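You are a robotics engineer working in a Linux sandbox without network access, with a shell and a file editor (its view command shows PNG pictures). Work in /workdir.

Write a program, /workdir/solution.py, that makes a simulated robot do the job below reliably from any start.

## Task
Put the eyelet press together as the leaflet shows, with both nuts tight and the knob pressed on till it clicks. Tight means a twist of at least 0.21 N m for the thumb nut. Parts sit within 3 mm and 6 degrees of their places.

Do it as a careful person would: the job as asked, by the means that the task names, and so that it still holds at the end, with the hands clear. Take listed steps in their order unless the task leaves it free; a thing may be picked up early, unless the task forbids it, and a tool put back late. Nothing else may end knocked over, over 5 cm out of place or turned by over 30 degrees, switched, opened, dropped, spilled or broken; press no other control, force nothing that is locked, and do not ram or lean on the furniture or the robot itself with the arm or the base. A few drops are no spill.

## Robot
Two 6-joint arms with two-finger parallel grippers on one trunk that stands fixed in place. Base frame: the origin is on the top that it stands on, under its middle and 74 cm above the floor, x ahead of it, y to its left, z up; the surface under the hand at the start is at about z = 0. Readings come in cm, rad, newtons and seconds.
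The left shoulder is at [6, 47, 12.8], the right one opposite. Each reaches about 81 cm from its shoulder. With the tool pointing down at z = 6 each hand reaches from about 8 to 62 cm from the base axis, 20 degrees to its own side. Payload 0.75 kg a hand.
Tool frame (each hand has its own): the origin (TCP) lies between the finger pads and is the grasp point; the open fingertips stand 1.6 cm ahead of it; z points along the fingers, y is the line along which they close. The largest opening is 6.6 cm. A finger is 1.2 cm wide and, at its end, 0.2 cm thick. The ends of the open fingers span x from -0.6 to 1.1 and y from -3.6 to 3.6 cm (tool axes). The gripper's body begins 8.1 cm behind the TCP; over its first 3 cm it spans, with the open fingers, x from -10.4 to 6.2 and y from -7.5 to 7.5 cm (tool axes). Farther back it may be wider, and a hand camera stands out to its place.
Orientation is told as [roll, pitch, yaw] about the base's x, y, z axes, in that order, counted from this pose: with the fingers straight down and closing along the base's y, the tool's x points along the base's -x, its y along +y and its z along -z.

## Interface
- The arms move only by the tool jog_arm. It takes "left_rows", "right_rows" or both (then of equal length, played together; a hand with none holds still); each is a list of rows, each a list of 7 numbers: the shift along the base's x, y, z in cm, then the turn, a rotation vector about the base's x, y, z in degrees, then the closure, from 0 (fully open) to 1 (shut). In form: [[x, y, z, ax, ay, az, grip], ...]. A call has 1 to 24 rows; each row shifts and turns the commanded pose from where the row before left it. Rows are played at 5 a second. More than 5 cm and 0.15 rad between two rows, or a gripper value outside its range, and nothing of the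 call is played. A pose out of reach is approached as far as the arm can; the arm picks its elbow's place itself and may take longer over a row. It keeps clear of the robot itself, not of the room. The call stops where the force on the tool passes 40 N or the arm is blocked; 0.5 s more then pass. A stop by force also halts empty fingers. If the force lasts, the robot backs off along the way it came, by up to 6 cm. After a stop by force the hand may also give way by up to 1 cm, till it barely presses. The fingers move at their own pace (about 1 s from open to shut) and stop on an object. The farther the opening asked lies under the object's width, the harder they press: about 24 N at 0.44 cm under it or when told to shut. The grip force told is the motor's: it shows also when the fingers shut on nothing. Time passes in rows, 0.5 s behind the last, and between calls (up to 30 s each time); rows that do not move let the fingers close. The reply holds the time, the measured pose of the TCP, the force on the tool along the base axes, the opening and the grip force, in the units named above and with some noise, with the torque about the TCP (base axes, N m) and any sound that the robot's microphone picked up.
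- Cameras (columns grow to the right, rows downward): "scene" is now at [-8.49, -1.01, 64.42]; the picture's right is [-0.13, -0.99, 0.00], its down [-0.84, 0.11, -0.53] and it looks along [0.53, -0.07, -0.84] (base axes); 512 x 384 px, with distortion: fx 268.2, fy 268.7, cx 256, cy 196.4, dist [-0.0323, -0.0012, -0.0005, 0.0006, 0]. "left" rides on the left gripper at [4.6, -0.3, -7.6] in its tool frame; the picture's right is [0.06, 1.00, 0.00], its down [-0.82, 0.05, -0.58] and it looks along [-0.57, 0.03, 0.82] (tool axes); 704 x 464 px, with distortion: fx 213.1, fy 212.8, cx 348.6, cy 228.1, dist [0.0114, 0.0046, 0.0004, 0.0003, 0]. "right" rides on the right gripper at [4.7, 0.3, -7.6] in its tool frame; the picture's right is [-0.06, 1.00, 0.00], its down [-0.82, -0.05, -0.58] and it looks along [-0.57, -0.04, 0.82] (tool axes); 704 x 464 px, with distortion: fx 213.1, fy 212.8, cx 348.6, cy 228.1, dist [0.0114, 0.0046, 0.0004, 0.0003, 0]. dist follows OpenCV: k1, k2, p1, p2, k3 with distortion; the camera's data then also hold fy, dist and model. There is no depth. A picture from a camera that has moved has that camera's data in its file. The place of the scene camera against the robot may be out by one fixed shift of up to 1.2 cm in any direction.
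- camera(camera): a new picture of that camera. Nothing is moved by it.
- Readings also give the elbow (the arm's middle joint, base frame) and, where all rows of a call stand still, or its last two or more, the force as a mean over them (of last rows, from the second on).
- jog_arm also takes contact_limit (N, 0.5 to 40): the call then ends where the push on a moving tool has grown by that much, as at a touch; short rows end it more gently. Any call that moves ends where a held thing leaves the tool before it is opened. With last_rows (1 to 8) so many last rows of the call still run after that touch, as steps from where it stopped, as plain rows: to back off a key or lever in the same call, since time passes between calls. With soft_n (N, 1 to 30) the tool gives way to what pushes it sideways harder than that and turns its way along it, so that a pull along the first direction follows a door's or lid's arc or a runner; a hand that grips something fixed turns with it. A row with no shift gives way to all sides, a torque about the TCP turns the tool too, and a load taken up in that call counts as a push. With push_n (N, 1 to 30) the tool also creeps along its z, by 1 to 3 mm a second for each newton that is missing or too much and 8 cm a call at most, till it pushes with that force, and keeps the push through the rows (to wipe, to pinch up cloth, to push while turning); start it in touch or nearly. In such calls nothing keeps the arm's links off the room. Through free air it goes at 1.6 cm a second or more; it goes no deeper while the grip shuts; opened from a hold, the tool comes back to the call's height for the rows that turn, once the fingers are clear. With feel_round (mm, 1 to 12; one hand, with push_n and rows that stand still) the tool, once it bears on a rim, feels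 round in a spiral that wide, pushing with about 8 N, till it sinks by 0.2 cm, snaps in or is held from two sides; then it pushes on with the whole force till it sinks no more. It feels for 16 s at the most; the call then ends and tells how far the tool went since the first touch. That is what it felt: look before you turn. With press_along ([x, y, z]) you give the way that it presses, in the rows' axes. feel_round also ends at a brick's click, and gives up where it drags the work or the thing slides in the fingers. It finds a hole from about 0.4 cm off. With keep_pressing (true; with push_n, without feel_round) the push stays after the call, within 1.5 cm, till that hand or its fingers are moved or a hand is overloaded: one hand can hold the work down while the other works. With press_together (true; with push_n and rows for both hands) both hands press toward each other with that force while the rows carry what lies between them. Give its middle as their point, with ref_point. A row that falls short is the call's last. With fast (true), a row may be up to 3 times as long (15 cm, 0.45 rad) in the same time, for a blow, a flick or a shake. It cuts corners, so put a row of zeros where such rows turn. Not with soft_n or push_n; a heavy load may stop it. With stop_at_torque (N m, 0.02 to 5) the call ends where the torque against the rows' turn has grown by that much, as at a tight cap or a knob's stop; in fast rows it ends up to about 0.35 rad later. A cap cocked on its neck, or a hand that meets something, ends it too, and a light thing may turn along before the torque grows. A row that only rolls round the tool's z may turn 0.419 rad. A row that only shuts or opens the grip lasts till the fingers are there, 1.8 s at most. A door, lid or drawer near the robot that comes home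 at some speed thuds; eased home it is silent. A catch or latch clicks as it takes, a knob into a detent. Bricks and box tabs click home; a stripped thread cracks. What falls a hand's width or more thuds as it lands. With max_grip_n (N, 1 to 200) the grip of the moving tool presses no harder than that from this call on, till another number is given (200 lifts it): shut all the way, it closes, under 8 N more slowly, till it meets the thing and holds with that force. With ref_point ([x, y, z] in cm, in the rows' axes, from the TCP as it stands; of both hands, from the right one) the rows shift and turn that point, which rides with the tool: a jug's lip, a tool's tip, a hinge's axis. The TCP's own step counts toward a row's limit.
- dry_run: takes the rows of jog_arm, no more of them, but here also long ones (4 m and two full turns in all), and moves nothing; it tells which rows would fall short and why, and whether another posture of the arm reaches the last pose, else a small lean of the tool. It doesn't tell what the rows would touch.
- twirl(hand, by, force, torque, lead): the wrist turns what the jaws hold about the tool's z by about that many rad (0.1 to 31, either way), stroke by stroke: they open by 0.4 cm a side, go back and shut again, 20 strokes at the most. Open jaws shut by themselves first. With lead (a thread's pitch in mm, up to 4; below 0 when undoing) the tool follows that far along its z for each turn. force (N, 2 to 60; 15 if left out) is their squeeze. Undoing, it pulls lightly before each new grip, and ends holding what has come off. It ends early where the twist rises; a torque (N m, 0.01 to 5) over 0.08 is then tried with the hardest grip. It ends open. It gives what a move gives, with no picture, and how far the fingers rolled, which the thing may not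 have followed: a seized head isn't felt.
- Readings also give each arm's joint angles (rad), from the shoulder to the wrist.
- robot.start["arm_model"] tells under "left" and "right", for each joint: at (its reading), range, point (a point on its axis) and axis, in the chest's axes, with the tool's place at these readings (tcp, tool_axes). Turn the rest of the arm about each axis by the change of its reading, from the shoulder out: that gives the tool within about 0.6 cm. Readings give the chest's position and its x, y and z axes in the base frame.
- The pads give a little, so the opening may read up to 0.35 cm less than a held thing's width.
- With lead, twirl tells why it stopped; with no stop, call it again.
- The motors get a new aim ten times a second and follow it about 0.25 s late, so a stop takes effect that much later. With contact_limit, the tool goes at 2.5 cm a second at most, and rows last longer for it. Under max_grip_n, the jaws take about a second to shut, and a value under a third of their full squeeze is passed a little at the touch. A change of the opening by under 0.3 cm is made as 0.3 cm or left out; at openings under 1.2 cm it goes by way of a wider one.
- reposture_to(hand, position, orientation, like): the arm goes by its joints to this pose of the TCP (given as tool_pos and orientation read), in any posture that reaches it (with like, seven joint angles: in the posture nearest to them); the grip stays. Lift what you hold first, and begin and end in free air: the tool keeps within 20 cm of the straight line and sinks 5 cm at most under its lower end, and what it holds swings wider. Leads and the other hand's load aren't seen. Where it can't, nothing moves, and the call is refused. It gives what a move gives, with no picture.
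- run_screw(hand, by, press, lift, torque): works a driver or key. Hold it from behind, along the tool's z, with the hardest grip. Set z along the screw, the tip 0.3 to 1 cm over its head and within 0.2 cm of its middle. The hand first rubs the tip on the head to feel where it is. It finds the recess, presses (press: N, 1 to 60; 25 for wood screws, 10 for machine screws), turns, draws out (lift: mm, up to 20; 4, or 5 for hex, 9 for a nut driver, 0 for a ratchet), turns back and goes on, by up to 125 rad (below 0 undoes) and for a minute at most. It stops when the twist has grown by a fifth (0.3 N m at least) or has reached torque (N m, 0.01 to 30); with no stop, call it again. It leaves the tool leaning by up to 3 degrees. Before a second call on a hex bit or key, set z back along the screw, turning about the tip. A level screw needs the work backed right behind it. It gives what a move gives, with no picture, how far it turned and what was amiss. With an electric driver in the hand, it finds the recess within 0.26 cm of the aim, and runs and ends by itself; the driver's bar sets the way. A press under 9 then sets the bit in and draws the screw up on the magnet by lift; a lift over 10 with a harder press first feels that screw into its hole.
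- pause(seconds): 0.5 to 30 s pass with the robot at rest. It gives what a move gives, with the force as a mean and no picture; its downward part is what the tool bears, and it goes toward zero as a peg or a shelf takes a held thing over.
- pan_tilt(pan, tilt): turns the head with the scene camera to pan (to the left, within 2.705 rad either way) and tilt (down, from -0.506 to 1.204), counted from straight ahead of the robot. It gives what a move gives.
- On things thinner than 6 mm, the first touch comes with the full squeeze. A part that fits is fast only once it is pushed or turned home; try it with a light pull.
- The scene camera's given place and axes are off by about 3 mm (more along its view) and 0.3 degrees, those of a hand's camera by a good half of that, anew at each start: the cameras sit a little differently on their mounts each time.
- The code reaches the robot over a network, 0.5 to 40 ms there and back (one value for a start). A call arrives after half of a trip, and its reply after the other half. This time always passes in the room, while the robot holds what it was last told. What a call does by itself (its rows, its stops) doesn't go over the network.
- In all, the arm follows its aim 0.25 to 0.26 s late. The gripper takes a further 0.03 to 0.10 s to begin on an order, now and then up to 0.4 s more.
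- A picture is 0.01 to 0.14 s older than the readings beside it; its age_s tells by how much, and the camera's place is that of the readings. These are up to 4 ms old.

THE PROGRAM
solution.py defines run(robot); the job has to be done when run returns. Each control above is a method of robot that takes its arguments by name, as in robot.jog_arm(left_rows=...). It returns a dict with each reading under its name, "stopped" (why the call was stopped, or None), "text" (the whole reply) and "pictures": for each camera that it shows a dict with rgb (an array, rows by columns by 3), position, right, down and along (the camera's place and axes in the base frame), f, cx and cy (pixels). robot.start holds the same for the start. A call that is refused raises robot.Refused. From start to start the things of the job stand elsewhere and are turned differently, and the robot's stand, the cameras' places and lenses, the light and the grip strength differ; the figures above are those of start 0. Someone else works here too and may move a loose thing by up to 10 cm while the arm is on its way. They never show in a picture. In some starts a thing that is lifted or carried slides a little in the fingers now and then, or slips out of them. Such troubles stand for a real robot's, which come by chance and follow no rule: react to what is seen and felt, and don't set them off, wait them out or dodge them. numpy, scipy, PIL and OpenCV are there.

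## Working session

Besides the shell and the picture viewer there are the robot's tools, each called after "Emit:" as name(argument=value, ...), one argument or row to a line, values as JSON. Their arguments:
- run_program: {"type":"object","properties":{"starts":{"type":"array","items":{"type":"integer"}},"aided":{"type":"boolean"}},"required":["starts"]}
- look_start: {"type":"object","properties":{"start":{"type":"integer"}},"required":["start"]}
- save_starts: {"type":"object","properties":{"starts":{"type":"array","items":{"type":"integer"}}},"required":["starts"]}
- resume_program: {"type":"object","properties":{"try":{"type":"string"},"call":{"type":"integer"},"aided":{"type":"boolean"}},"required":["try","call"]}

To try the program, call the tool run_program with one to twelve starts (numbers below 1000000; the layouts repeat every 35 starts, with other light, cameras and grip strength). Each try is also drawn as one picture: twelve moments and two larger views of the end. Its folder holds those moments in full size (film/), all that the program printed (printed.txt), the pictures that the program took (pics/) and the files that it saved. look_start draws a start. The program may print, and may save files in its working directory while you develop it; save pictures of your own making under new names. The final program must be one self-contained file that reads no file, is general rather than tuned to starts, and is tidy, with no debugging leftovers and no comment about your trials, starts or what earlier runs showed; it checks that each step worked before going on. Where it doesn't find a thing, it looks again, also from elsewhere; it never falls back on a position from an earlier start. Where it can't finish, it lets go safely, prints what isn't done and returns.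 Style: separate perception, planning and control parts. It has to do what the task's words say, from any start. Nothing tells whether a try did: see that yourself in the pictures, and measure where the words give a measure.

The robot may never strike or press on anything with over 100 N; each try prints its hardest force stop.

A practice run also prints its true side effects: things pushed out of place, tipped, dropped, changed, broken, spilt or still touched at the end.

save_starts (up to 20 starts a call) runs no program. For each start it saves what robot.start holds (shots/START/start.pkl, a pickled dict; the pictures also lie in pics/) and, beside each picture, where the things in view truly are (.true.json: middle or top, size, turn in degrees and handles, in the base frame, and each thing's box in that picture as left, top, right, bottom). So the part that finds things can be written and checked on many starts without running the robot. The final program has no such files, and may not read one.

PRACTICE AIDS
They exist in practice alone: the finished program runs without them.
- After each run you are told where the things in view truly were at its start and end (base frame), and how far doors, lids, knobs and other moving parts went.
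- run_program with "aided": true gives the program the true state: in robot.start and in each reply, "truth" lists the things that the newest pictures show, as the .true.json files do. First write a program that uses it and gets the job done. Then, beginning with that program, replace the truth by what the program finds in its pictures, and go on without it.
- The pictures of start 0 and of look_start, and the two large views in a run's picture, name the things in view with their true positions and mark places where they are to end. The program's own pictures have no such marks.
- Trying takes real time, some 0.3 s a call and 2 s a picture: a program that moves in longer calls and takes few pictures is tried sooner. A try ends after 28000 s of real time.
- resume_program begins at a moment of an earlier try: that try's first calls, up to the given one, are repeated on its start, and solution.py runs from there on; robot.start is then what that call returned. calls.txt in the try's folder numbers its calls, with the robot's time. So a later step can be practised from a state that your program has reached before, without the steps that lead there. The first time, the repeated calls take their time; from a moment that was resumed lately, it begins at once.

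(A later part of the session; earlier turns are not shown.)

View /workdir/runs/032_start0/film.png

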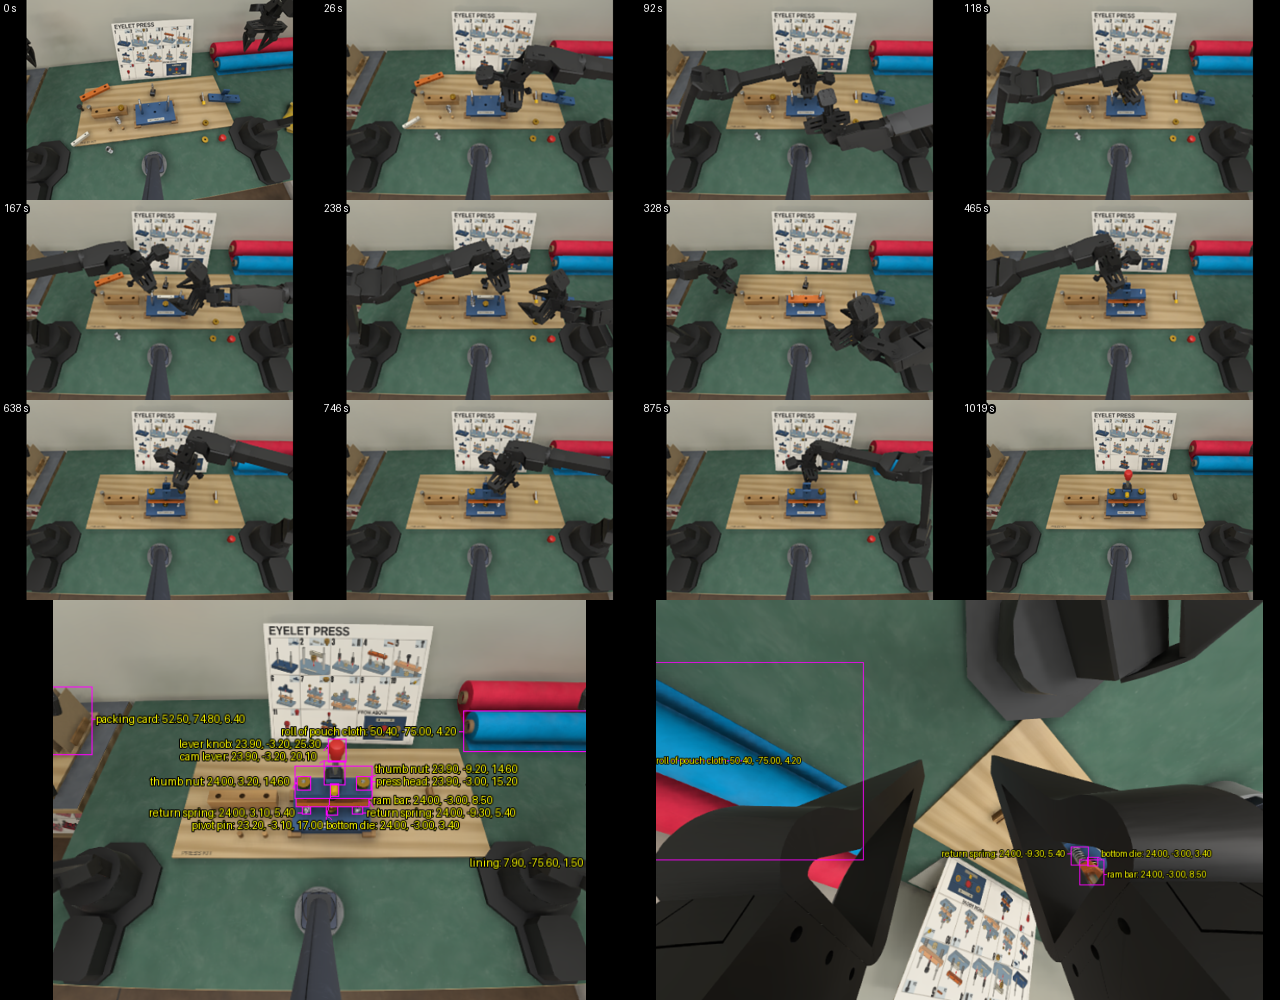

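```bash
cd /workdir && wc -l src/*.py && cat src/h_task.py
```

```text
   258 src/a_geom.py
   242 src/b_parts.py
   109 src/c_robot.py
   306 src/d_vision.py
   320 src/e_world.py
   359 src/f_plan.py
   211 src/g_control.py
   578 src/h_task.py
  2383 total


# ======================================================================================
# The job.
# ======================================================================================

class Cell:
    """Both arms among the things: looking and getting about."""

    def __init__(self, robot):
        self.robot, self.world = robot, World()
        self.arms = [Arm(robot, "left"), Arm(robot, "right")]

    def other(self, arm):
        return self.arms[arm is self.arms[0]]

    def standing(self, *ignored):
        """Everything that stays where it is."""
        bodies = [TABLE, MAST, *(arm.bodies[-1] for arm in self.arms), self.world.surroundings,
                  *self.world.things]
        return [body for body in bodies if body not in (None, *ignored)]

    def allows(self, arm, tool, *ignored):
        """Whether a hand can take a tool pose without bearing on anything."""
        room = Obstacles(self.standing(*ignored)).room_for_arm(arm.linkage, tool, arm.opening)
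        return room.min() > -0.3 and arm.linkage.strain(tool) < np.inf

    def go(self, arm, goal):
        """Go to a tool pose if there is a clear way to it."""
        obstacles = Obstacles(self.standing(arm.held) + self.other(arm).bodies[:-1])
        router = Router(arm.linkage, obstacles, arm.opening, arm.load)
        path = router.room(goal) > -0.4 and router.route(arm.pose, goal)
        if path:
            arm.trim = np.zeros(6)
            arm.follow(path)
        return bool(path)

    def park(self, arm):
        goal = pose([20, 50 * arm.side, 24], tipped(-45 * arm.side, EZ) @ POINTING_DOWN)
        if not arm.held and norm(gap(arm.pose, goal)) > 2:
            self.go(arm, goal)

    def park_both(self):
        for arm in 2 * self.arms:
            self.park(arm)

    def travel(self, arm, goal, *later):
        """Go to a tool pose; the other arm makes room for it and for any later poses."""
        other = self.other(arm)
        swept = [body for tool in (goal, *later) for body in arm.linkage.bodies(tool, arm.opening)]
        if Obstacles(other.bodies[:-1]).room(swept).min() < 0.7:
            self.park(other)
        if not self.go(arm, goal):
            self.park(other)
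            if not self.go(arm, goal):
                raise Mishap(f"no clear way for the {arm.name} arm")

    def look(self, arm):
        """A picture from a hand, placed exactly against the bed."""
        view, doubt = arm.view(self.other(arm).bodies), arm.deviation.doubt(arm.q)
        fit = self.world.register(view, doubt)
        if fit.agreement < 0.5:
            near, view.pose = fit.agreement, arm.pose
            fit = self.world.register(view, doubt + spread((1, 1, 0.2), (0.5, 0.5, 1)))
            if fit.agreement < max(near + 0.1, 0.5):
                view.pose = arm.pose
                return view
            for each in self.arms:
                each.deviation.allow_slide(0.5)
        arm.deviation.learn(arm.q, view.pose, fit.information)
        arm.carry_along()
        return view

    def both_look(self):
        return [self.look(arm) for arm in self.arms]

    def watch(self, arm, part, *later, afresh=False):
        """Bring a free hand's camera to where it adds most to the other's view of a part's leading end."""
        worker, target = self.other(arm), part.pose[:3, 3]
        swept = [body for tool in (worker.pose, *later)
                 for body in worker.linkage.bodies(tool, worker.opening + 1)]
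        points = part.skeleton[part.shape.skeleton[:, 2] < 3]
        theirs, ours = (unit(target - (each.pose @ each.mount)[:3, 3]) for each in (worker, arm))
        blinds, scenery = worker.bodies, [body for body in self.world.things if body is not part]

        def merit(tool):
            view = arm.view_from(tool, blinds)
            sight = unit(target - view.eye)
            if afresh and angle_between(sight, ours) < 25 * DEG:
                return 0
            return (view.shows(points, scenery).mean() / math.sqrt(norm(target - view.eye))
                    * norm(np.cross(sight, theirs)) * norm(sight[:2]))

        arm.set_opening(FULL_OPENING)
        options = vantages(arm, Obstacles(self.standing() + swept), target, merit)
        for tool in itertools.islice(options, 12):
            if norm(gap(arm.pose, tool)) < 0.1 or self.go(arm, tool):
                return


class Surveyor:
    """Finds the bed and the loose parts."""

    SPOTS = [(-10, 20), (-9, 5), (10, 5), (12, 20), (12, 36), (-10, 36), (2, 50)]   # from the bed

    def __init__(self, cell):
        self.cell, self.world, self.arms = cell, cell.world, cell.arms
        self.random = np.random.default_rng(0)

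    def overview(self, pan=0.0, tilt=1.05):
        self.cell.park_both()
        self.cell.robot.pan_tilt(pan=pan, tilt=tilt)
        picture = self.cell.robot.camera(camera="scene")["pictures"]["scene"]
        return View(picture, camera_pose(picture), pose(), self.arms[0].bodies + self.arms[1].bodies)

    def find_bed(self):
        gazes = (0, 1.05), (0.5, 0.95), (-0.5, 0.95), (0, 0.7)
        if not any(self.world.locate_bed(self.overview(*gaze)) for gaze in gazes):
            raise Mishap("the press bed is nowhere to be seen")

    def tour(self, scatter):
        """Views from the head, and from both hands all over the bench."""
        views = [self.overview()]
        self.world.register(views[0], spread(0.8, 0.4))
        for arm in self.arms:
            arm.set_opening(FULL_OPENING)
            for spot in self.SPOTS:
                dx, dy, turn = scatter * self.random.uniform(-1, 1, 3)
                attitude = tipped(6 * turn - 80 * arm.side, EZ) @ tipped(-10) @ POINTING_DOWN
                above = [spot[0] + dx, spot[1] * arm.side + dy, 20.5]
                tool = pose(apply(self.world.bed.pose, above), attitude)
                if self.cell.allows(arm, shifted(tool, -3 * EZ)) and self.cell.go(arm, tool):
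                    views.append(self.cell.look(arm))
            self.cell.park(arm)
        return views

    def survey(self):
        """Find all loose parts, looking again from elsewhere while one is missing."""
        views = []
        for scatter in (1, 7):
            views += self.tour(scatter)
            self.world.fit_leaflet(views, 0.5)
            Inventory(self.world, views, self.cell.standing(TABLE, *self.world.loose)).place_parts()
            if all(part.pose is not None for part in self.world.parts):
                return


class Handler:
    """Takes up loose parts and sets them down."""

    def __init__(self, cell):
        self.cell, self.world, self.arms = cell, cell.world, cell.arms

    def hands(self, part):
        obstacles = Obstacles(self.cell.standing(part))
        return [(arm.linkage, obstacles) for arm in self.arms]

    def stops(self, part, rests, grasps=None):
        hands = self.hands(part)
        return [Station(part.kind, at, hands, grasps)
                for at in free_places(part.kind, rests, self.world.bed, hands[0][1])]

    def plan(self, step, part):
        """The next move: to the seat, or else to a stop where the part can be taken anew."""
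        kind, hands = part.kind, self.hands(part)
        sources = [Station(kind, at, hands) for at in (part.pose, levelled(part, kind.rests[:2], 20))]
        seat = Seat(step, self.world.seat(step), hands)
        for regrasps in range(3):
            move = first_move(sources, self.stops(part, kind.rests[:regrasps]), seat, regrasps)
            if move:
                return move
        raise Mishap(f"no way to take the {kind.name} to its place")

    def sight(self, arm, part, shift):
        """Look at a loose part from near by; returns the motion from where it was thought to be."""
        expected, tilt = part.pose, part.tilt_doubt
        near = guess(part, expected, (shift, shift, 0.05 + 0.04 * tilt), (tilt, tilt, 3))
        upset = guess(part, expected, (0.7, 0.7, 0.15), 8)
        likeness = self.world.refit(part, [self.cell.look(arm)], near, upset)
        if likeness < part.likeness_needed:
            part.pose = expected
            raise Mishap(f"the {part.kind.name} is not where it was")
        part.pose = part.nearest_twin(part.pose, expected)
        return part.pose @ inv(expected)

    def grip(self, arm, part, move):
        """Take hold of a part; False where it lies otherwise than the move was planned for."""
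        arm.set_opening(move.grasp.wide)
        self.cell.travel(arm, backed(move.take, LOOK_FROM), move.take)
        take = self.sight(arm, part, 0.4) @ move.take
        if not all(self.cell.allows(arm, backed(take, way), part) for way in (0, 3)):
            return False
        arm.glide(backed(take, 3.0))
        if norm(gap(take, self.sight(arm, part, 0.15) @ take)[:3]) > 0.4:
            return False
        arm.aim(backed(take, 2.3), take[:3, 2], PAD, 0.15)
        if arm.slide(take, take[:3, 2], 1.3) > 0.35:
            arm.withdraw(-3 * take[:3, 2])
            raise Mishap(f"the fingers did not get round the {part.kind.name}")
        arm.set_opening(0)
        if abs(arm.opening + 0.15 - move.grasp.width) > 0.4:
            raise Mishap(f"the fingers missed the {part.kind.name}")
        part.pose = squared_up(part, arm.pose, move.grasp)
        arm.note_hold(part)
        return True

    def lift(self, arm, direction):
        """Draw the held part straight out of whatever it lies on or in."""
        part = arm.held
        obstacles = Obstacles(self.cell.standing(part))

        def clear(way):
            lifted = Body(part.shape, shifted(part.pose, (way - 0.8) * direction))
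            return obstacles.room([lifted]).min() > -0.1

        arm.withdraw(next(filter(clear, np.arange(LIFT, 15, 0.5)), LIFT) * direction)

    def measure_hold(self, arm):
        part, pads = arm.held, arm.pose @ pose(EZ)
        views = self.cell.both_look()
        as_taken = spread_in(pads, part.pose, (0.1, 0.07, 0.1), (0.2, part.tilt_doubt, 0.2))
        slid = spread_in(pads, part.pose, (0.5, 0.08, 0.5), (0.7, 8, 0.7))
        if self.world.refit(part, views, (part.pose, as_taken), (part.pose, slid)) < 0.45:
            arm.carry_along()
            raise Mishap(f"the {part.kind.name} has moved in the fingers")
        arm.note_hold(part)
        return views

    def line_up(self, arm, at):
        """Bring the held part to a pose nearby, by sight."""
        for _ in range(3):
            views = self.measure_hold(arm)
            ready = arm.holding_at(at)
            if not self.cell.allows(arm, ready, arm.held):
                raise Mishap(f"the {arm.held.kind.name} is held awkwardly")
            turn = norm(gap(arm.pose, ready)[3:])
            if turn > 6 * DEG:
                self.cell.travel(arm, ready)
            else:
                arm.glide(ready)
            if turn < 3 * DEG:
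                break
        return views

    def let_go(self, arm):
        """Open a little, and draw back till the fingers can open and shut freely."""
        arm.note_hold(None)
        arm.set_opening(arm.opening + 0.85)
        obstacles = Obstacles(self.cell.standing())

        def clear(way):
            tool = backed(arm.pose, way)
            return obstacles.room([f for gape in (0, 2, 4) for f in fingers_at(tool, gape)]).min() > 0.3

        arm.withdraw(-next(filter(clear, (3, 4, 5, 6)), 4) * arm.pose[:3, 2])

    def set_down(self, arm, stop, tool):
        part = arm.held
        self.cell.travel(arm, shifted(tool, LIFT * EZ), tool)
        self.cell.watch(self.cell.other(arm), part, tool)
        self.line_up(arm, shifted(stop.pose, 1.2 * EZ))
        arm.aim(arm.holding_at(shifted(stop.pose, 0.5 * EZ)), -EZ, PAD, 0.15)
        arm.slide(arm.holding_at(shifted(stop.pose, -0.15 * EZ)), -EZ, 0.4)
        self.let_go(arm)
        part.tilt_doubt = 0.35
        as_put = guess(part, stop.pose, (0.3, 0.3, 0.05), (0.2, 0.2, 3))
        if self.world.refit(part, self.cell.both_look(), as_put) < 0.65:
            raise Mishap(f"the {part.kind.name} did not stay where it was put")

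    def put_aside(self, arm):
        """Set the held part down wherever that is easiest with the present hold."""
        part, hand = arm.held, self.arms.index(arm)
        grasps = [Grasp(inv(arm.load.pose), arm.opening, 0)]
        for rest in part.kind.rests:
            stop = easiest_stop(self.stops(part, [rest], grasps), hand)
            if stop:
                return self.set_down(arm, stop, stop.tool(hand, 0))
        raise Mishap(f"no place to set the {part.kind.name} down")


class Fitter:
    """Puts held parts in their seats, and turns or presses them home."""

    TIGHT = 0.21        # N m
    LEAD = 0.02         # how far a nut advances for each rad

    def __init__(self, cell, handler):
        self.cell, self.world, self.arms, self.handler = cell, cell.world, cell.arms, handler

    def short(self, step, part):
        """How far short of its seat a part is, along the way in."""
        seat = self.world.seat(step)
        return (part.middle - apply(seat, part.shape.middle)) @ seat[:3, 2]

    def thread(self, arm, step, gate, release):
        """Get the part's leading end through a gate, by gentle tries."""
        part, search = arm.held, HoleSearch(step.seat[:3, 2])
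        for attempt in range(15):
            seat = self.world.seat(step)
            if attempt % 6 == 0:
                self.cell.watch(self.cell.other(arm), part, arm.holding_at(seat), afresh=attempt > 0)
            if attempt % 3 == 0:
                views = self.handler.line_up(arm, seat @ pose((gate + 1.0) * EZ))
                seat = self.world.review_seat(step, views)
                if not self.cell.allows(arm, arm.holding_at(seat @ pose(release * EZ)), part):
                    raise Mishap(f"the {part.kind.name} is held awkwardly")
            axis = seat[:3, 2]
            before, within = (arm.holding_at(shifted(seat, (gate + way) * axis + search.best()))
                              for way in (0.3, -0.4))
            arm.aim(before, -axis, arm.load.pose[:3, 3])
            if arm.slide(within, -axis) < 0.18:
                return
            search.missed_at(gap(seat, part.pose)[:3])
            if step.push:
                arm.work_in(-step.push * axis, 0.5 * step.push, arm.load.pose[:3, 3])
                if self.short(step, part) < gate - 0.3:
                    return
            arm.glide(shifted(arm.pose, 0.6 * axis))
        raise Mishap(f"the {part.kind.name} would not go in")

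    def run_in(self, arm, step, short):
        """Slide a threaded part on till it is a given way short of its seat."""
        seat = self.world.seat(step)
        for attempt in range(4):
            if attempt == 2:
                self.handler.measure_hold(arm)
            left = arm.slide(arm.holding_at(seat @ pose((short - 0.08) * EZ)), -seat[:3, 2])
            if left < 0.26:
                return
            if step.push:
                arm.work_in(-step.push * seat[:3, 2], (0.5 + 0.15 * attempt) * step.push, PAD)
        if not step.push or left > 1.6:
            raise Mishap(f"the {step.kind.name} stuck {left:.1f} cm short")

    def insert(self, arm, step, move):
        seat = move.target
        release = seat.shortfall(*seat.hands[move.hand], move.grasp, move.leave)
        self.cell.travel(arm, shifted(move.leave, (step.gates[0] + HOVER) * seat.axis), move.leave)
        for gate, stop in zip(step.gates, [gate + 0.9 for gate in step.gates[1:]] + [release]):
            self.thread(arm, step, gate, release)
            self.run_in(arm, step, stop)
        if step.kind is KNOB:
            self.press(arm, seat.axis, arm.load.middle, (6, 11, 15, 18, 21))

    def come_down(self, arm, tool, direction, opening):
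        """Bring empty fingers to a pose at the press, along a direction."""
        arm.set_opening(opening)
        self.cell.travel(arm, shifted(tool, -2.5 * direction), tool)
        self.cell.look(arm)
        arm.aim(shifted(tool, -1.3 * direction), direction, PAD, 0.1)
        arm.slide(tool, direction, 0.7)

    def stroke(self, arm, tool, angles, limit):
        """Grip a nut and roll the wrist through some angles, till the twist passes a limit.

        Returns the twists felt, and whether the nut held the hand back.
        """
        tool = arm.rolled(tool, angles[0])
        arm.roll(tool, angles[0], 0.41)
        arm.settle(tool, 0.11)
        arm.set_opening(0)
        if abs(arm.opening - 2.6) > 0.4:
            raise Mishap("the fingers missed the thumb nut")
        twists, held_back = [], False
        for angle in angles[1:]:
            arm.roll(tool, angle, 0.25)
            twists.append(arm.twist)
            held_back = arm.twist > limit or norm(gap(tool, arm.pose)[:2]) > 0.35
            if held_back:
                break
        arm.set_opening(3.9)
        return twists, held_back

    def tighten(self, step, left):
        """Run a nut down, then twist it till the twist, less the friction of running, is enough."""
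        seat = self.world.seat(step)
        arm = min(self.arms, key=lambda each: norm(each.linkage.shoulder - seat[:3, 3]))
        last = arm.rolled(seat @ pose((0.6 + FINGERTIP) * EZ, POINTING_DOWN), 0)
        self.cell.park(self.cell.other(arm))
        self.come_down(arm, backed(last, left), -EZ, 3.9)
        running = []
        for _ in range(14):
            angles = np.linspace(-2.8, 2.8, 5 if left > 0.12 else 15)
            twists, held_back = self.stroke(arm, backed(last, max(left - 0.05, 0)), angles, 0.27)
            left -= self.LEAD * (angles[len(twists)] - angles[0])
            running += twists[:-1]
            if held_back:
                peaks = [max(self.stroke(arm, last, 0.06 * np.arange(8), np.inf)[0]) for _ in range(2)]
                twist = max(peaks) - np.median(running or [0.1])
                print(f"thumb nut twisted to {twist:.2f} N m")
                if twist >= self.TIGHT:
                    arm.settle(last @ pose(rotation=rot(arm.q[5] * EZ)), 0.2)
                    return arm.withdraw(4 * EZ)
        raise Mishap("the thumb nut did not get tight")

    def heard_click(self):
        return any("snap" in sound or "click" in sound for arm in self.arms for sound in arm.sounds)

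    def press(self, arm, axis, point, forces):
        """Press against an axis with growing forces, till a click is heard."""
        start = arm.pose
        for force in forces:
            if not self.heard_click():
                sunk = gap(start, arm.pose)[:3] @ axis
                arm.press(-force * axis, point, shifted(start, sunk * axis))
        arm.relax()

    def push_home(self, step, part, forces):
        """Push on the end of a part with the tips of the shut fingers."""
        seat = self.world.seat(step)
        axis, short = seat[:3, 2], self.short(step, part)
        end = apply(seat, 2 * part.shape.middle)
        tools = [pose(end, tipped(yaw, EZ) @ tipped(lean) @ POINTING_DOWN) @ pose(-PAD)
                 for yaw in range(0, 360, 15) for lean in range(-45, 46, 15)]
        options = [(arm.linkage.strain(shifted(tool, 3 * axis)) + 2 * slant, arm, tool)
                   for arm in self.arms for tool in tools
                   if (slant := angle_between(tool[:3, 2], -axis)) < 62 * DEG]
        for _, arm, tool in sorted(options, key=lambda option: option[0]):
            if all(self.cell.allows(arm, shifted(tool, way * axis), part) for way in (0, short + 3)):
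                self.come_down(arm, shifted(tool, short * axis), -axis, 0)
                arm.slide(tool, -axis)
                self.press(arm, axis, PAD, forces)
                return arm.withdraw(2 * axis - 2 * tool[:3, 2])
        raise Mishap(f"no way to push the {part.kind.name} home")


class Assembler:
    """Does the steps of the leaflet, checking each."""

    ATTEMPTS = 8

    def __init__(self, robot):
        self.cell = Cell(robot)
        self.world, self.arms = self.cell.world, self.cell.arms
        self.surveyor, self.handler = Surveyor(self.cell), Handler(self.cell)
        self.fitter = Fitter(self.cell, self.handler)

    def off_axis(self, step, part):
        """How far a part is from the way into its seat."""
        if part.pose is None:
            return np.inf
        x, y, z = apply(inv(self.world.seat(step)), part.middle) - part.shape.middle
        return norm([x, y, z - np.clip(z, 0, step.gates[0])])

    def way_out(self, step, part):
        return self.world.seat(step)[:3, 2] if self.off_axis(step, part) < 0.7 else EZ

    def inspect(self, step, part, *shorts):
        """Look for a part on its way in, first at the given ways short of its seat.

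        Returns how far short it sits.
        """
        seat, views = self.world.seat(step), self.cell.both_look()
        for tried in (shorts, np.arange(0, step.gates[0], 0.4)):
            guesses = [guess(part, seat @ pose(short * EZ), 0.12, turn)
                       for turn in (0.5, 5) for short in tried]
            likeness = self.world.refit(part, views, *guesses)
            if likeness > 0.85:
                break
        part.pose = part.nearest_twin(part.pose, seat)
        askew = self.off_axis(step, part) > 0.3 or norm(gap(seat, part.pose)[3:]) > 5 * DEG
        if likeness < part.likeness_needed or askew:
            raise Mishap(f"the {part.kind.name} does not sit in its place")
        return self.fitter.short(step, part)

    def bring(self, step, part):
        """Take a loose part to its seat, with stops on the way where it needs another grasp."""
        for _ in range(6):
            move = self.handler.plan(step, part)
            arm = self.arms[move.hand]
            if self.handler.grip(arm, part, move):
                self.handler.lift(arm, self.way_out(step, part))
                if isinstance(move.target, Seat):
                    for each in self.arms:
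                        each.sounds.clear()
                    self.fitter.insert(arm, step, move)
                    return self.handler.let_go(arm)
                self.handler.set_down(arm, move.target, move.leave)
        raise Mishap(f"the {part.kind.name} could not be brought to its place")

    def finish(self, step, part):
        """Turn or press a part home where it needs that, and see that it is there."""
        short = self.inspect(step, part, 0 if self.fitter.heard_click() else step.snug)
        if step.kind is NUT and short < step.snug + 0.4:
            self.fitter.tighten(step, max(short, 0))
            short = self.inspect(step, part, 0)
        elif step.kind is KNOB and not self.fitter.heard_click():
            self.fitter.push_home(step, part, (6, 12, 17, 22, 27, 32))
            short = self.inspect(step, part, 0)
            if not self.fitter.heard_click():
                raise Mishap("the lever knob did not click")
        elif step.push and short > 0.17:
            self.fitter.push_home(step, part, (step.push,))
            short = self.inspect(step, part, 0)
        if short > 0.25:
            raise Mishap(f"the {part.kind.name} sits {short:.1f} cm short of its place")
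        self.world.fix(part)

    def free_hands(self, step):
        """Set down what is held and open the fingers; returns whether a part was set down."""
        for arm in self.arms:
            arm.take_command()
            if arm.closure == 1 and not (arm.held and arm.opening > 0.4):
                self.handler.let_go(arm)
        for arm in self.arms:
            if arm.held:
                self.handler.lift(arm, self.way_out(step, arm.held))
                self.handler.put_aside(arm)
                return True
        return False

    def is_in(self, step, part):
        """Whether a part that was last seen near its seat is on its way in, with little left to do."""
        if self.off_axis(step, part) > 4:
            return False
        part.pose = self.world.seat(step)
        for arm in self.arms:
            self.cell.watch(arm, Body(part.shape, part.pose @ pose(step.gates[-1] * EZ)))
        try:
            short = self.inspect(step, part, step.snug)
        except Mishap:
            return False
        return short < (1.6 if step.push and part.setbacks % 2 else step.snug + 0.25)

    def part_for(self, step):
        return min((part for part in self.world.loose if part.kind is step.kind),
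                   key=lambda part: self.off_axis(step, part))

    def attempt(self, step, afresh):
        part = self.part_for(step)
        if afresh and not self.free_hands(step):
            if self.is_in(step, part):
                return self.finish(step, part)
            self.surveyor.survey()
            part = self.part_for(step)
        if part.pose is None:
            raise Mishap(f"the {part.kind.name} is nowhere to be seen")
        self.bring(step, part)
        self.finish(step, part)

    def do(self, step):
        for attempt in range(self.ATTEMPTS):
            try:
                return self.attempt(step, afresh=attempt > 0)
            except Mishap as mishap:
                print(f"{step.kind.name}: {mishap}")
                self.part_for(step).setbacks += 1
        raise Mishap(f"the {step.kind.name} could not be fitted")

    def begin(self):
        for arm in self.arms:
            arm.take_command()
            arm.set_opening(FULL_OPENING)
            arm.calibrate_camera()
        self.surveyor.find_bed()
        self.surveyor.survey()

    def end(self):
        """Leave the hands empty and clear, and tell what is not done."""
        left = LEAFLET[len(self.world.seated):]
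        if left:
            with contextlib.suppress(Mishap):
                self.free_hands(left[0])
        with contextlib.suppress(Mishap):
            self.cell.park_both()
        print("Not done: " + ", ".join(step.kind.name for step in left) if left
              else "The eyelet press is put together.")


def run(robot):
    assembler = Assembler(robot)
    try:
        assembler.begin()
        for step in LEAFLET:
            assembler.do(step)
    except (Mishap, robot.Refused) as trouble:
        print(f"Giving up: {trouble}")
    assembler.end()
```

```bash
cd /workdir && cat src/g_control.py
```

```text
# ======================================================================================
# Control: one arm with its gripper and camera.
# ======================================================================================

class Arm:
    """Moves a hand to true poses, making up for the soft joints' sag and friction."""

    def __init__(self, robot, name):
        self.robot, self.name = robot, name
        self.side = 1 if name == "left" else -1
        self.linkage = Linkage(self.side)
        self.deviation = Deviation(self.linkage)
        self.held, self.load = None, None   # the part in the fingers, and its body in tool axes
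        self.q = self.picture = self.read_mount = self.mount = None
        self.sounds = []
        self._read(robot.start)
        self.closure = float(np.clip(1 - self.opening / FULL_OPENING, 0, 1))
        self._forget_command()

    @property
    def pose(self):
        return self.deviation.true_pose(self.q)

    @property
    def bodies(self):
        return self.linkage.bodies(self.pose, self.opening)

    @property
    def lag(self):
        return self.linkage.joints(self.command) - self.q

    def _read(self, reply):
        roll, pitch, yaw = reply[f"{self.name}_orientation"]
        turn = rot(EZ * yaw) @ rot(EY * pitch) @ rot(EX * roll) @ POINTING_DOWN
        angles = np.delete(reply[f"{self.name}_joint angles"], 2)
        angles[[0, 3, 5]] *= -self.side
        self._set_reading(pose(reply[f"{self.name}_tool_pos"], turn), angles)
        self.opening = reply[f"{self.name}_opening"]
        self.twist = -turn[:, 2] @ reply[f"{self.name}_moment"]
        if reply.get("heard"):
            self.sounds.append(str(reply["heard"]))

    def _set_reading(self, tool, angles):
        """Merge the rounded readings of the tool's pose and of the joints."""
        weights = np.repeat([0.08, 1], 3)
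        J = weights[:, None] * self.linkage.jacobian(angles)
        error = weights * gap(self.linkage.tool(angles), tool)
        q = angles + np.linalg.solve(J.T @ J + np.eye(6), J.T @ error)
        self.deviation.travel(0 if self.q is None else norm(q - self.q))
        self.q = q
        self.carry_along()

    def carry_along(self):
        if self.held:
            self.held.pose = self.pose @ self.load.pose

    def note_hold(self, part):
        """Take the part, where it is now, to be fixed in the fingers; None for empty fingers."""
        self.held, self.load = part, part and Body(part.shape, inv(self.pose) @ part.pose)

    def holding_at(self, at):
        """The tool pose that puts the held part at a pose, or at its nearest twin."""
        self.carry_along()
        self.held.pose = self.held.nearest_twin(self.held.pose, at)
        self.note_hold(self.held)
        return at @ inv(self.load.pose)

    def _forget_command(self):
        self.command = self.linkage.tool(self.q + self.linkage.slack(self.q).mean(0))
        self.trim = np.zeros(6)

    def take_command(self):
        """Command the present pose outright, so that later rows count from a known one."""
        self._forget_command()
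        R = self.command[:3, :3] @ POINTING_DOWN
        angles = [math.atan2(R[2, 1], R[2, 2]), -math.asin(R[2, 0]), yaw_of(R)]
        with contextlib.suppress(self.robot.Refused):
            self._read(self.robot.reposture_to(
                hand=self.name, position=self.command[:3, 3].tolist(), orientation=angles))

    def _jog(self, commands, longest_turn=0.149, **options):
        """Play one row, or more if it is too long, to each commanded pose."""
        rows = []
        for command in commands:
            step = gap(self.command, command)
            count = int(max(norm(step[:3]) / 4.95, norm(step[3:]) / longest_turn)) + 1
            rows += [np.r_[step[:3] / count, step[3:] / count / DEG, self.closure].tolist()] * count
            self.command = command
        for first in range(0, len(rows), 24):
            reply = self.robot.jog_arm(**{f"{self.name}_rows": rows[first:first + 24]}, **options)
            self._read(reply)
            if reply["stopped"]:
                self._forget_command()
                raise Mishap(reply["stopped"])

    def follow(self, path):
        """Go through true poses, one for each row."""
        q, lag, commands = self.deviation.joints_for(nudged(self.pose, self.trim)), self.lag, []
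        for tool in path:
            before, q = q, self.deviation.joints_for(nudged(tool, self.trim))
            lag = (lag + 20 * (q - before)).clip(*self.linkage.slack(q))
            commands.append(self.linkage.tool(q + lag))
        self._jog(commands)

    def glide(self, goal, stride=0.7):
        """A short straight move."""
        start, step = self.pose, gap(self.pose, goal)
        count = int(max(norm(step[:3]), 15 * norm(step[3:])) / stride) + 1
        self.follow([between(start, goal, share) for share in np.r_[0.2, 1:count + 1] / count])

    def withdraw(self, shift):
        self.trim = np.zeros(6)
        self.glide(shifted(self.pose, shift))

    def aim(self, goal, direction, point, tolerance=0.07):
        """Come up to a pose along a direction, again and again, till a point of the tool is in line.

        Each run-up turns every joint the same way, so that what it misses by can be trimmed away.
        """
        back = shifted(goal, -0.7 * direction)
        end = self.deviation.joints_for(goal)
        run = end - self.deviation.joints_for(back)
        run[:3] = np.copysign(np.abs(run[:3]).clip(0.007), run[:3])
        run_up = [self.deviation.true_pose(end - share * run) for share in (1, 1, 0.5, 0.15, 0)]
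        for attempt in range(6):
            self.follow([back] + run_up)
            if norm(gap(self.pose, goal)[:3]) > 0.7:
                raise Mishap(f"something is in the way of the {self.name} hand")
            self.trim += (0.35 if self.trim.any() else 0.7) * gap(self.pose, goal).clip(-0.3, 0.3)
            miss = np.cross(apply(goal, point) - apply(self.pose, point), direction)
            if norm(miss) < tolerance * (1 + 0.15 * attempt):
                return

    def slide(self, goal, direction, stride=0.8):
        """Go on along a direction up to a pose, giving way sideways; returns how far is left."""
        while (left := gap(self.pose, goal)[:3] @ direction) > 0.1:
            start, step = self.pose, min(stride, left + 0.05)
            in_line = between(start, shifted(goal, -left * direction), 0.5)
            self.follow([shifted(in_line, share * step * direction) for share in (0.5, 1)])
            if gap(start, self.pose)[:3] @ direction < 0.5 * step:
                break
        return gap(self.pose, goal)[:3] @ direction

    def _bearing(self, force, point, q):
        """The command under which a point of the tool bears on what it touches with a force in N."""
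        torques = np.r_[force, np.cross(self.pose[:3, :3] @ point, force)] @ self.linkage.jacobian(q)
        return self.linkage.tool(q + self.linkage.slack(q).mean(0) + self.linkage.SOFTNESS * torques)

    def press(self, force, point=PAD, at=None):
        command = self._bearing(force, point, self.q if at is None else self.deviation.joints_for(at))
        self._jog([between(self.command, command, share) for share in (0.25, 0.5, 0.75, 1)])

    def work_in(self, force, lean, point):
        """Push with a force while leaning to all sides in turn with another."""
        sides = swing(EZ, force) @ np.array(turns(8)) @ EX
        self._jog([self._bearing(each, point, self.q)
                   for each in (0.7 * force, force, force, *(force + lean * sides), force)])
        self.relax()

    def relax(self):
        self.press(np.zeros(3))

    def set_opening(self, opening):
        closure = float(np.clip(1 - opening / FULL_OPENING, 0, 1))
        if abs(closure - self.closure) > 0.01:
            self.closure = closure
            self._jog([self.command])

    def rolled(self, tool, angle):
        """A tool pose turned about its own z till the last joint is at an angle."""
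        return tool @ pose(rotation=rot((angle - self.deviation.joints_for(tool)[5]) * EZ))

    def roll(self, tool, angle, stride):
        """Turn the last joint to an angle while the others rest, in balance, at a pose."""
        q = self.deviation.joints_for(nudged(tool, self.trim))
        rest = (q + self.linkage.slack(q).mean(0))[:5]
        angles = np.linspace(self.q[5], angle, int(abs(angle - self.q[5]) / stride) + 2)
        self._jog([self.linkage.tool(np.r_[rest, each]) for each in angles], longest_turn=0.415)

    def settle(self, goal, tolerance):
        """Trim away what the hand has drifted off a pose."""
        for _ in range(4):
            drift = gap(self.pose, goal)
            self.trim[:3] += 0.4 * drift[:3].clip(-0.3, 0.3)
            if norm(drift[:3] * [1, 1, 0.6]) < tolerance:
                return
            self.glide(goal)

    def _take_picture(self):
        self.picture = self.robot.camera(camera=self.name)["pictures"][self.name]

    def calibrate_camera(self):
        """Find the camera's true place on the hand from the fingers in its picture."""
        self._take_picture()
        self.read_mount = inv(self.linkage.tool(self.q)) @ camera_pose(self.picture)
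        view = View(self.picture, self.read_mount, pose(), [])
        fingers = fingers_at(pose(), self.opening)
        Alignment(view, [view], fingers, [], spread(0.17, 0.17)).search().refine()
        self.mount = view.pose

    def view_from(self, tool, others):
        """The last picture's camera at a tool pose, with the robot's parts that may be in the way."""
        own = self.linkage.bodies(tool, self.opening)
        return View(self.picture, tool, self.mount, own[:2] + own[4:] + others + [MAST])

    def view(self, others):
        self._take_picture()
        self._set_reading(camera_pose(self.picture) @ inv(self.read_mount), self.q)
        return self.view_from(self.pose, others)
```

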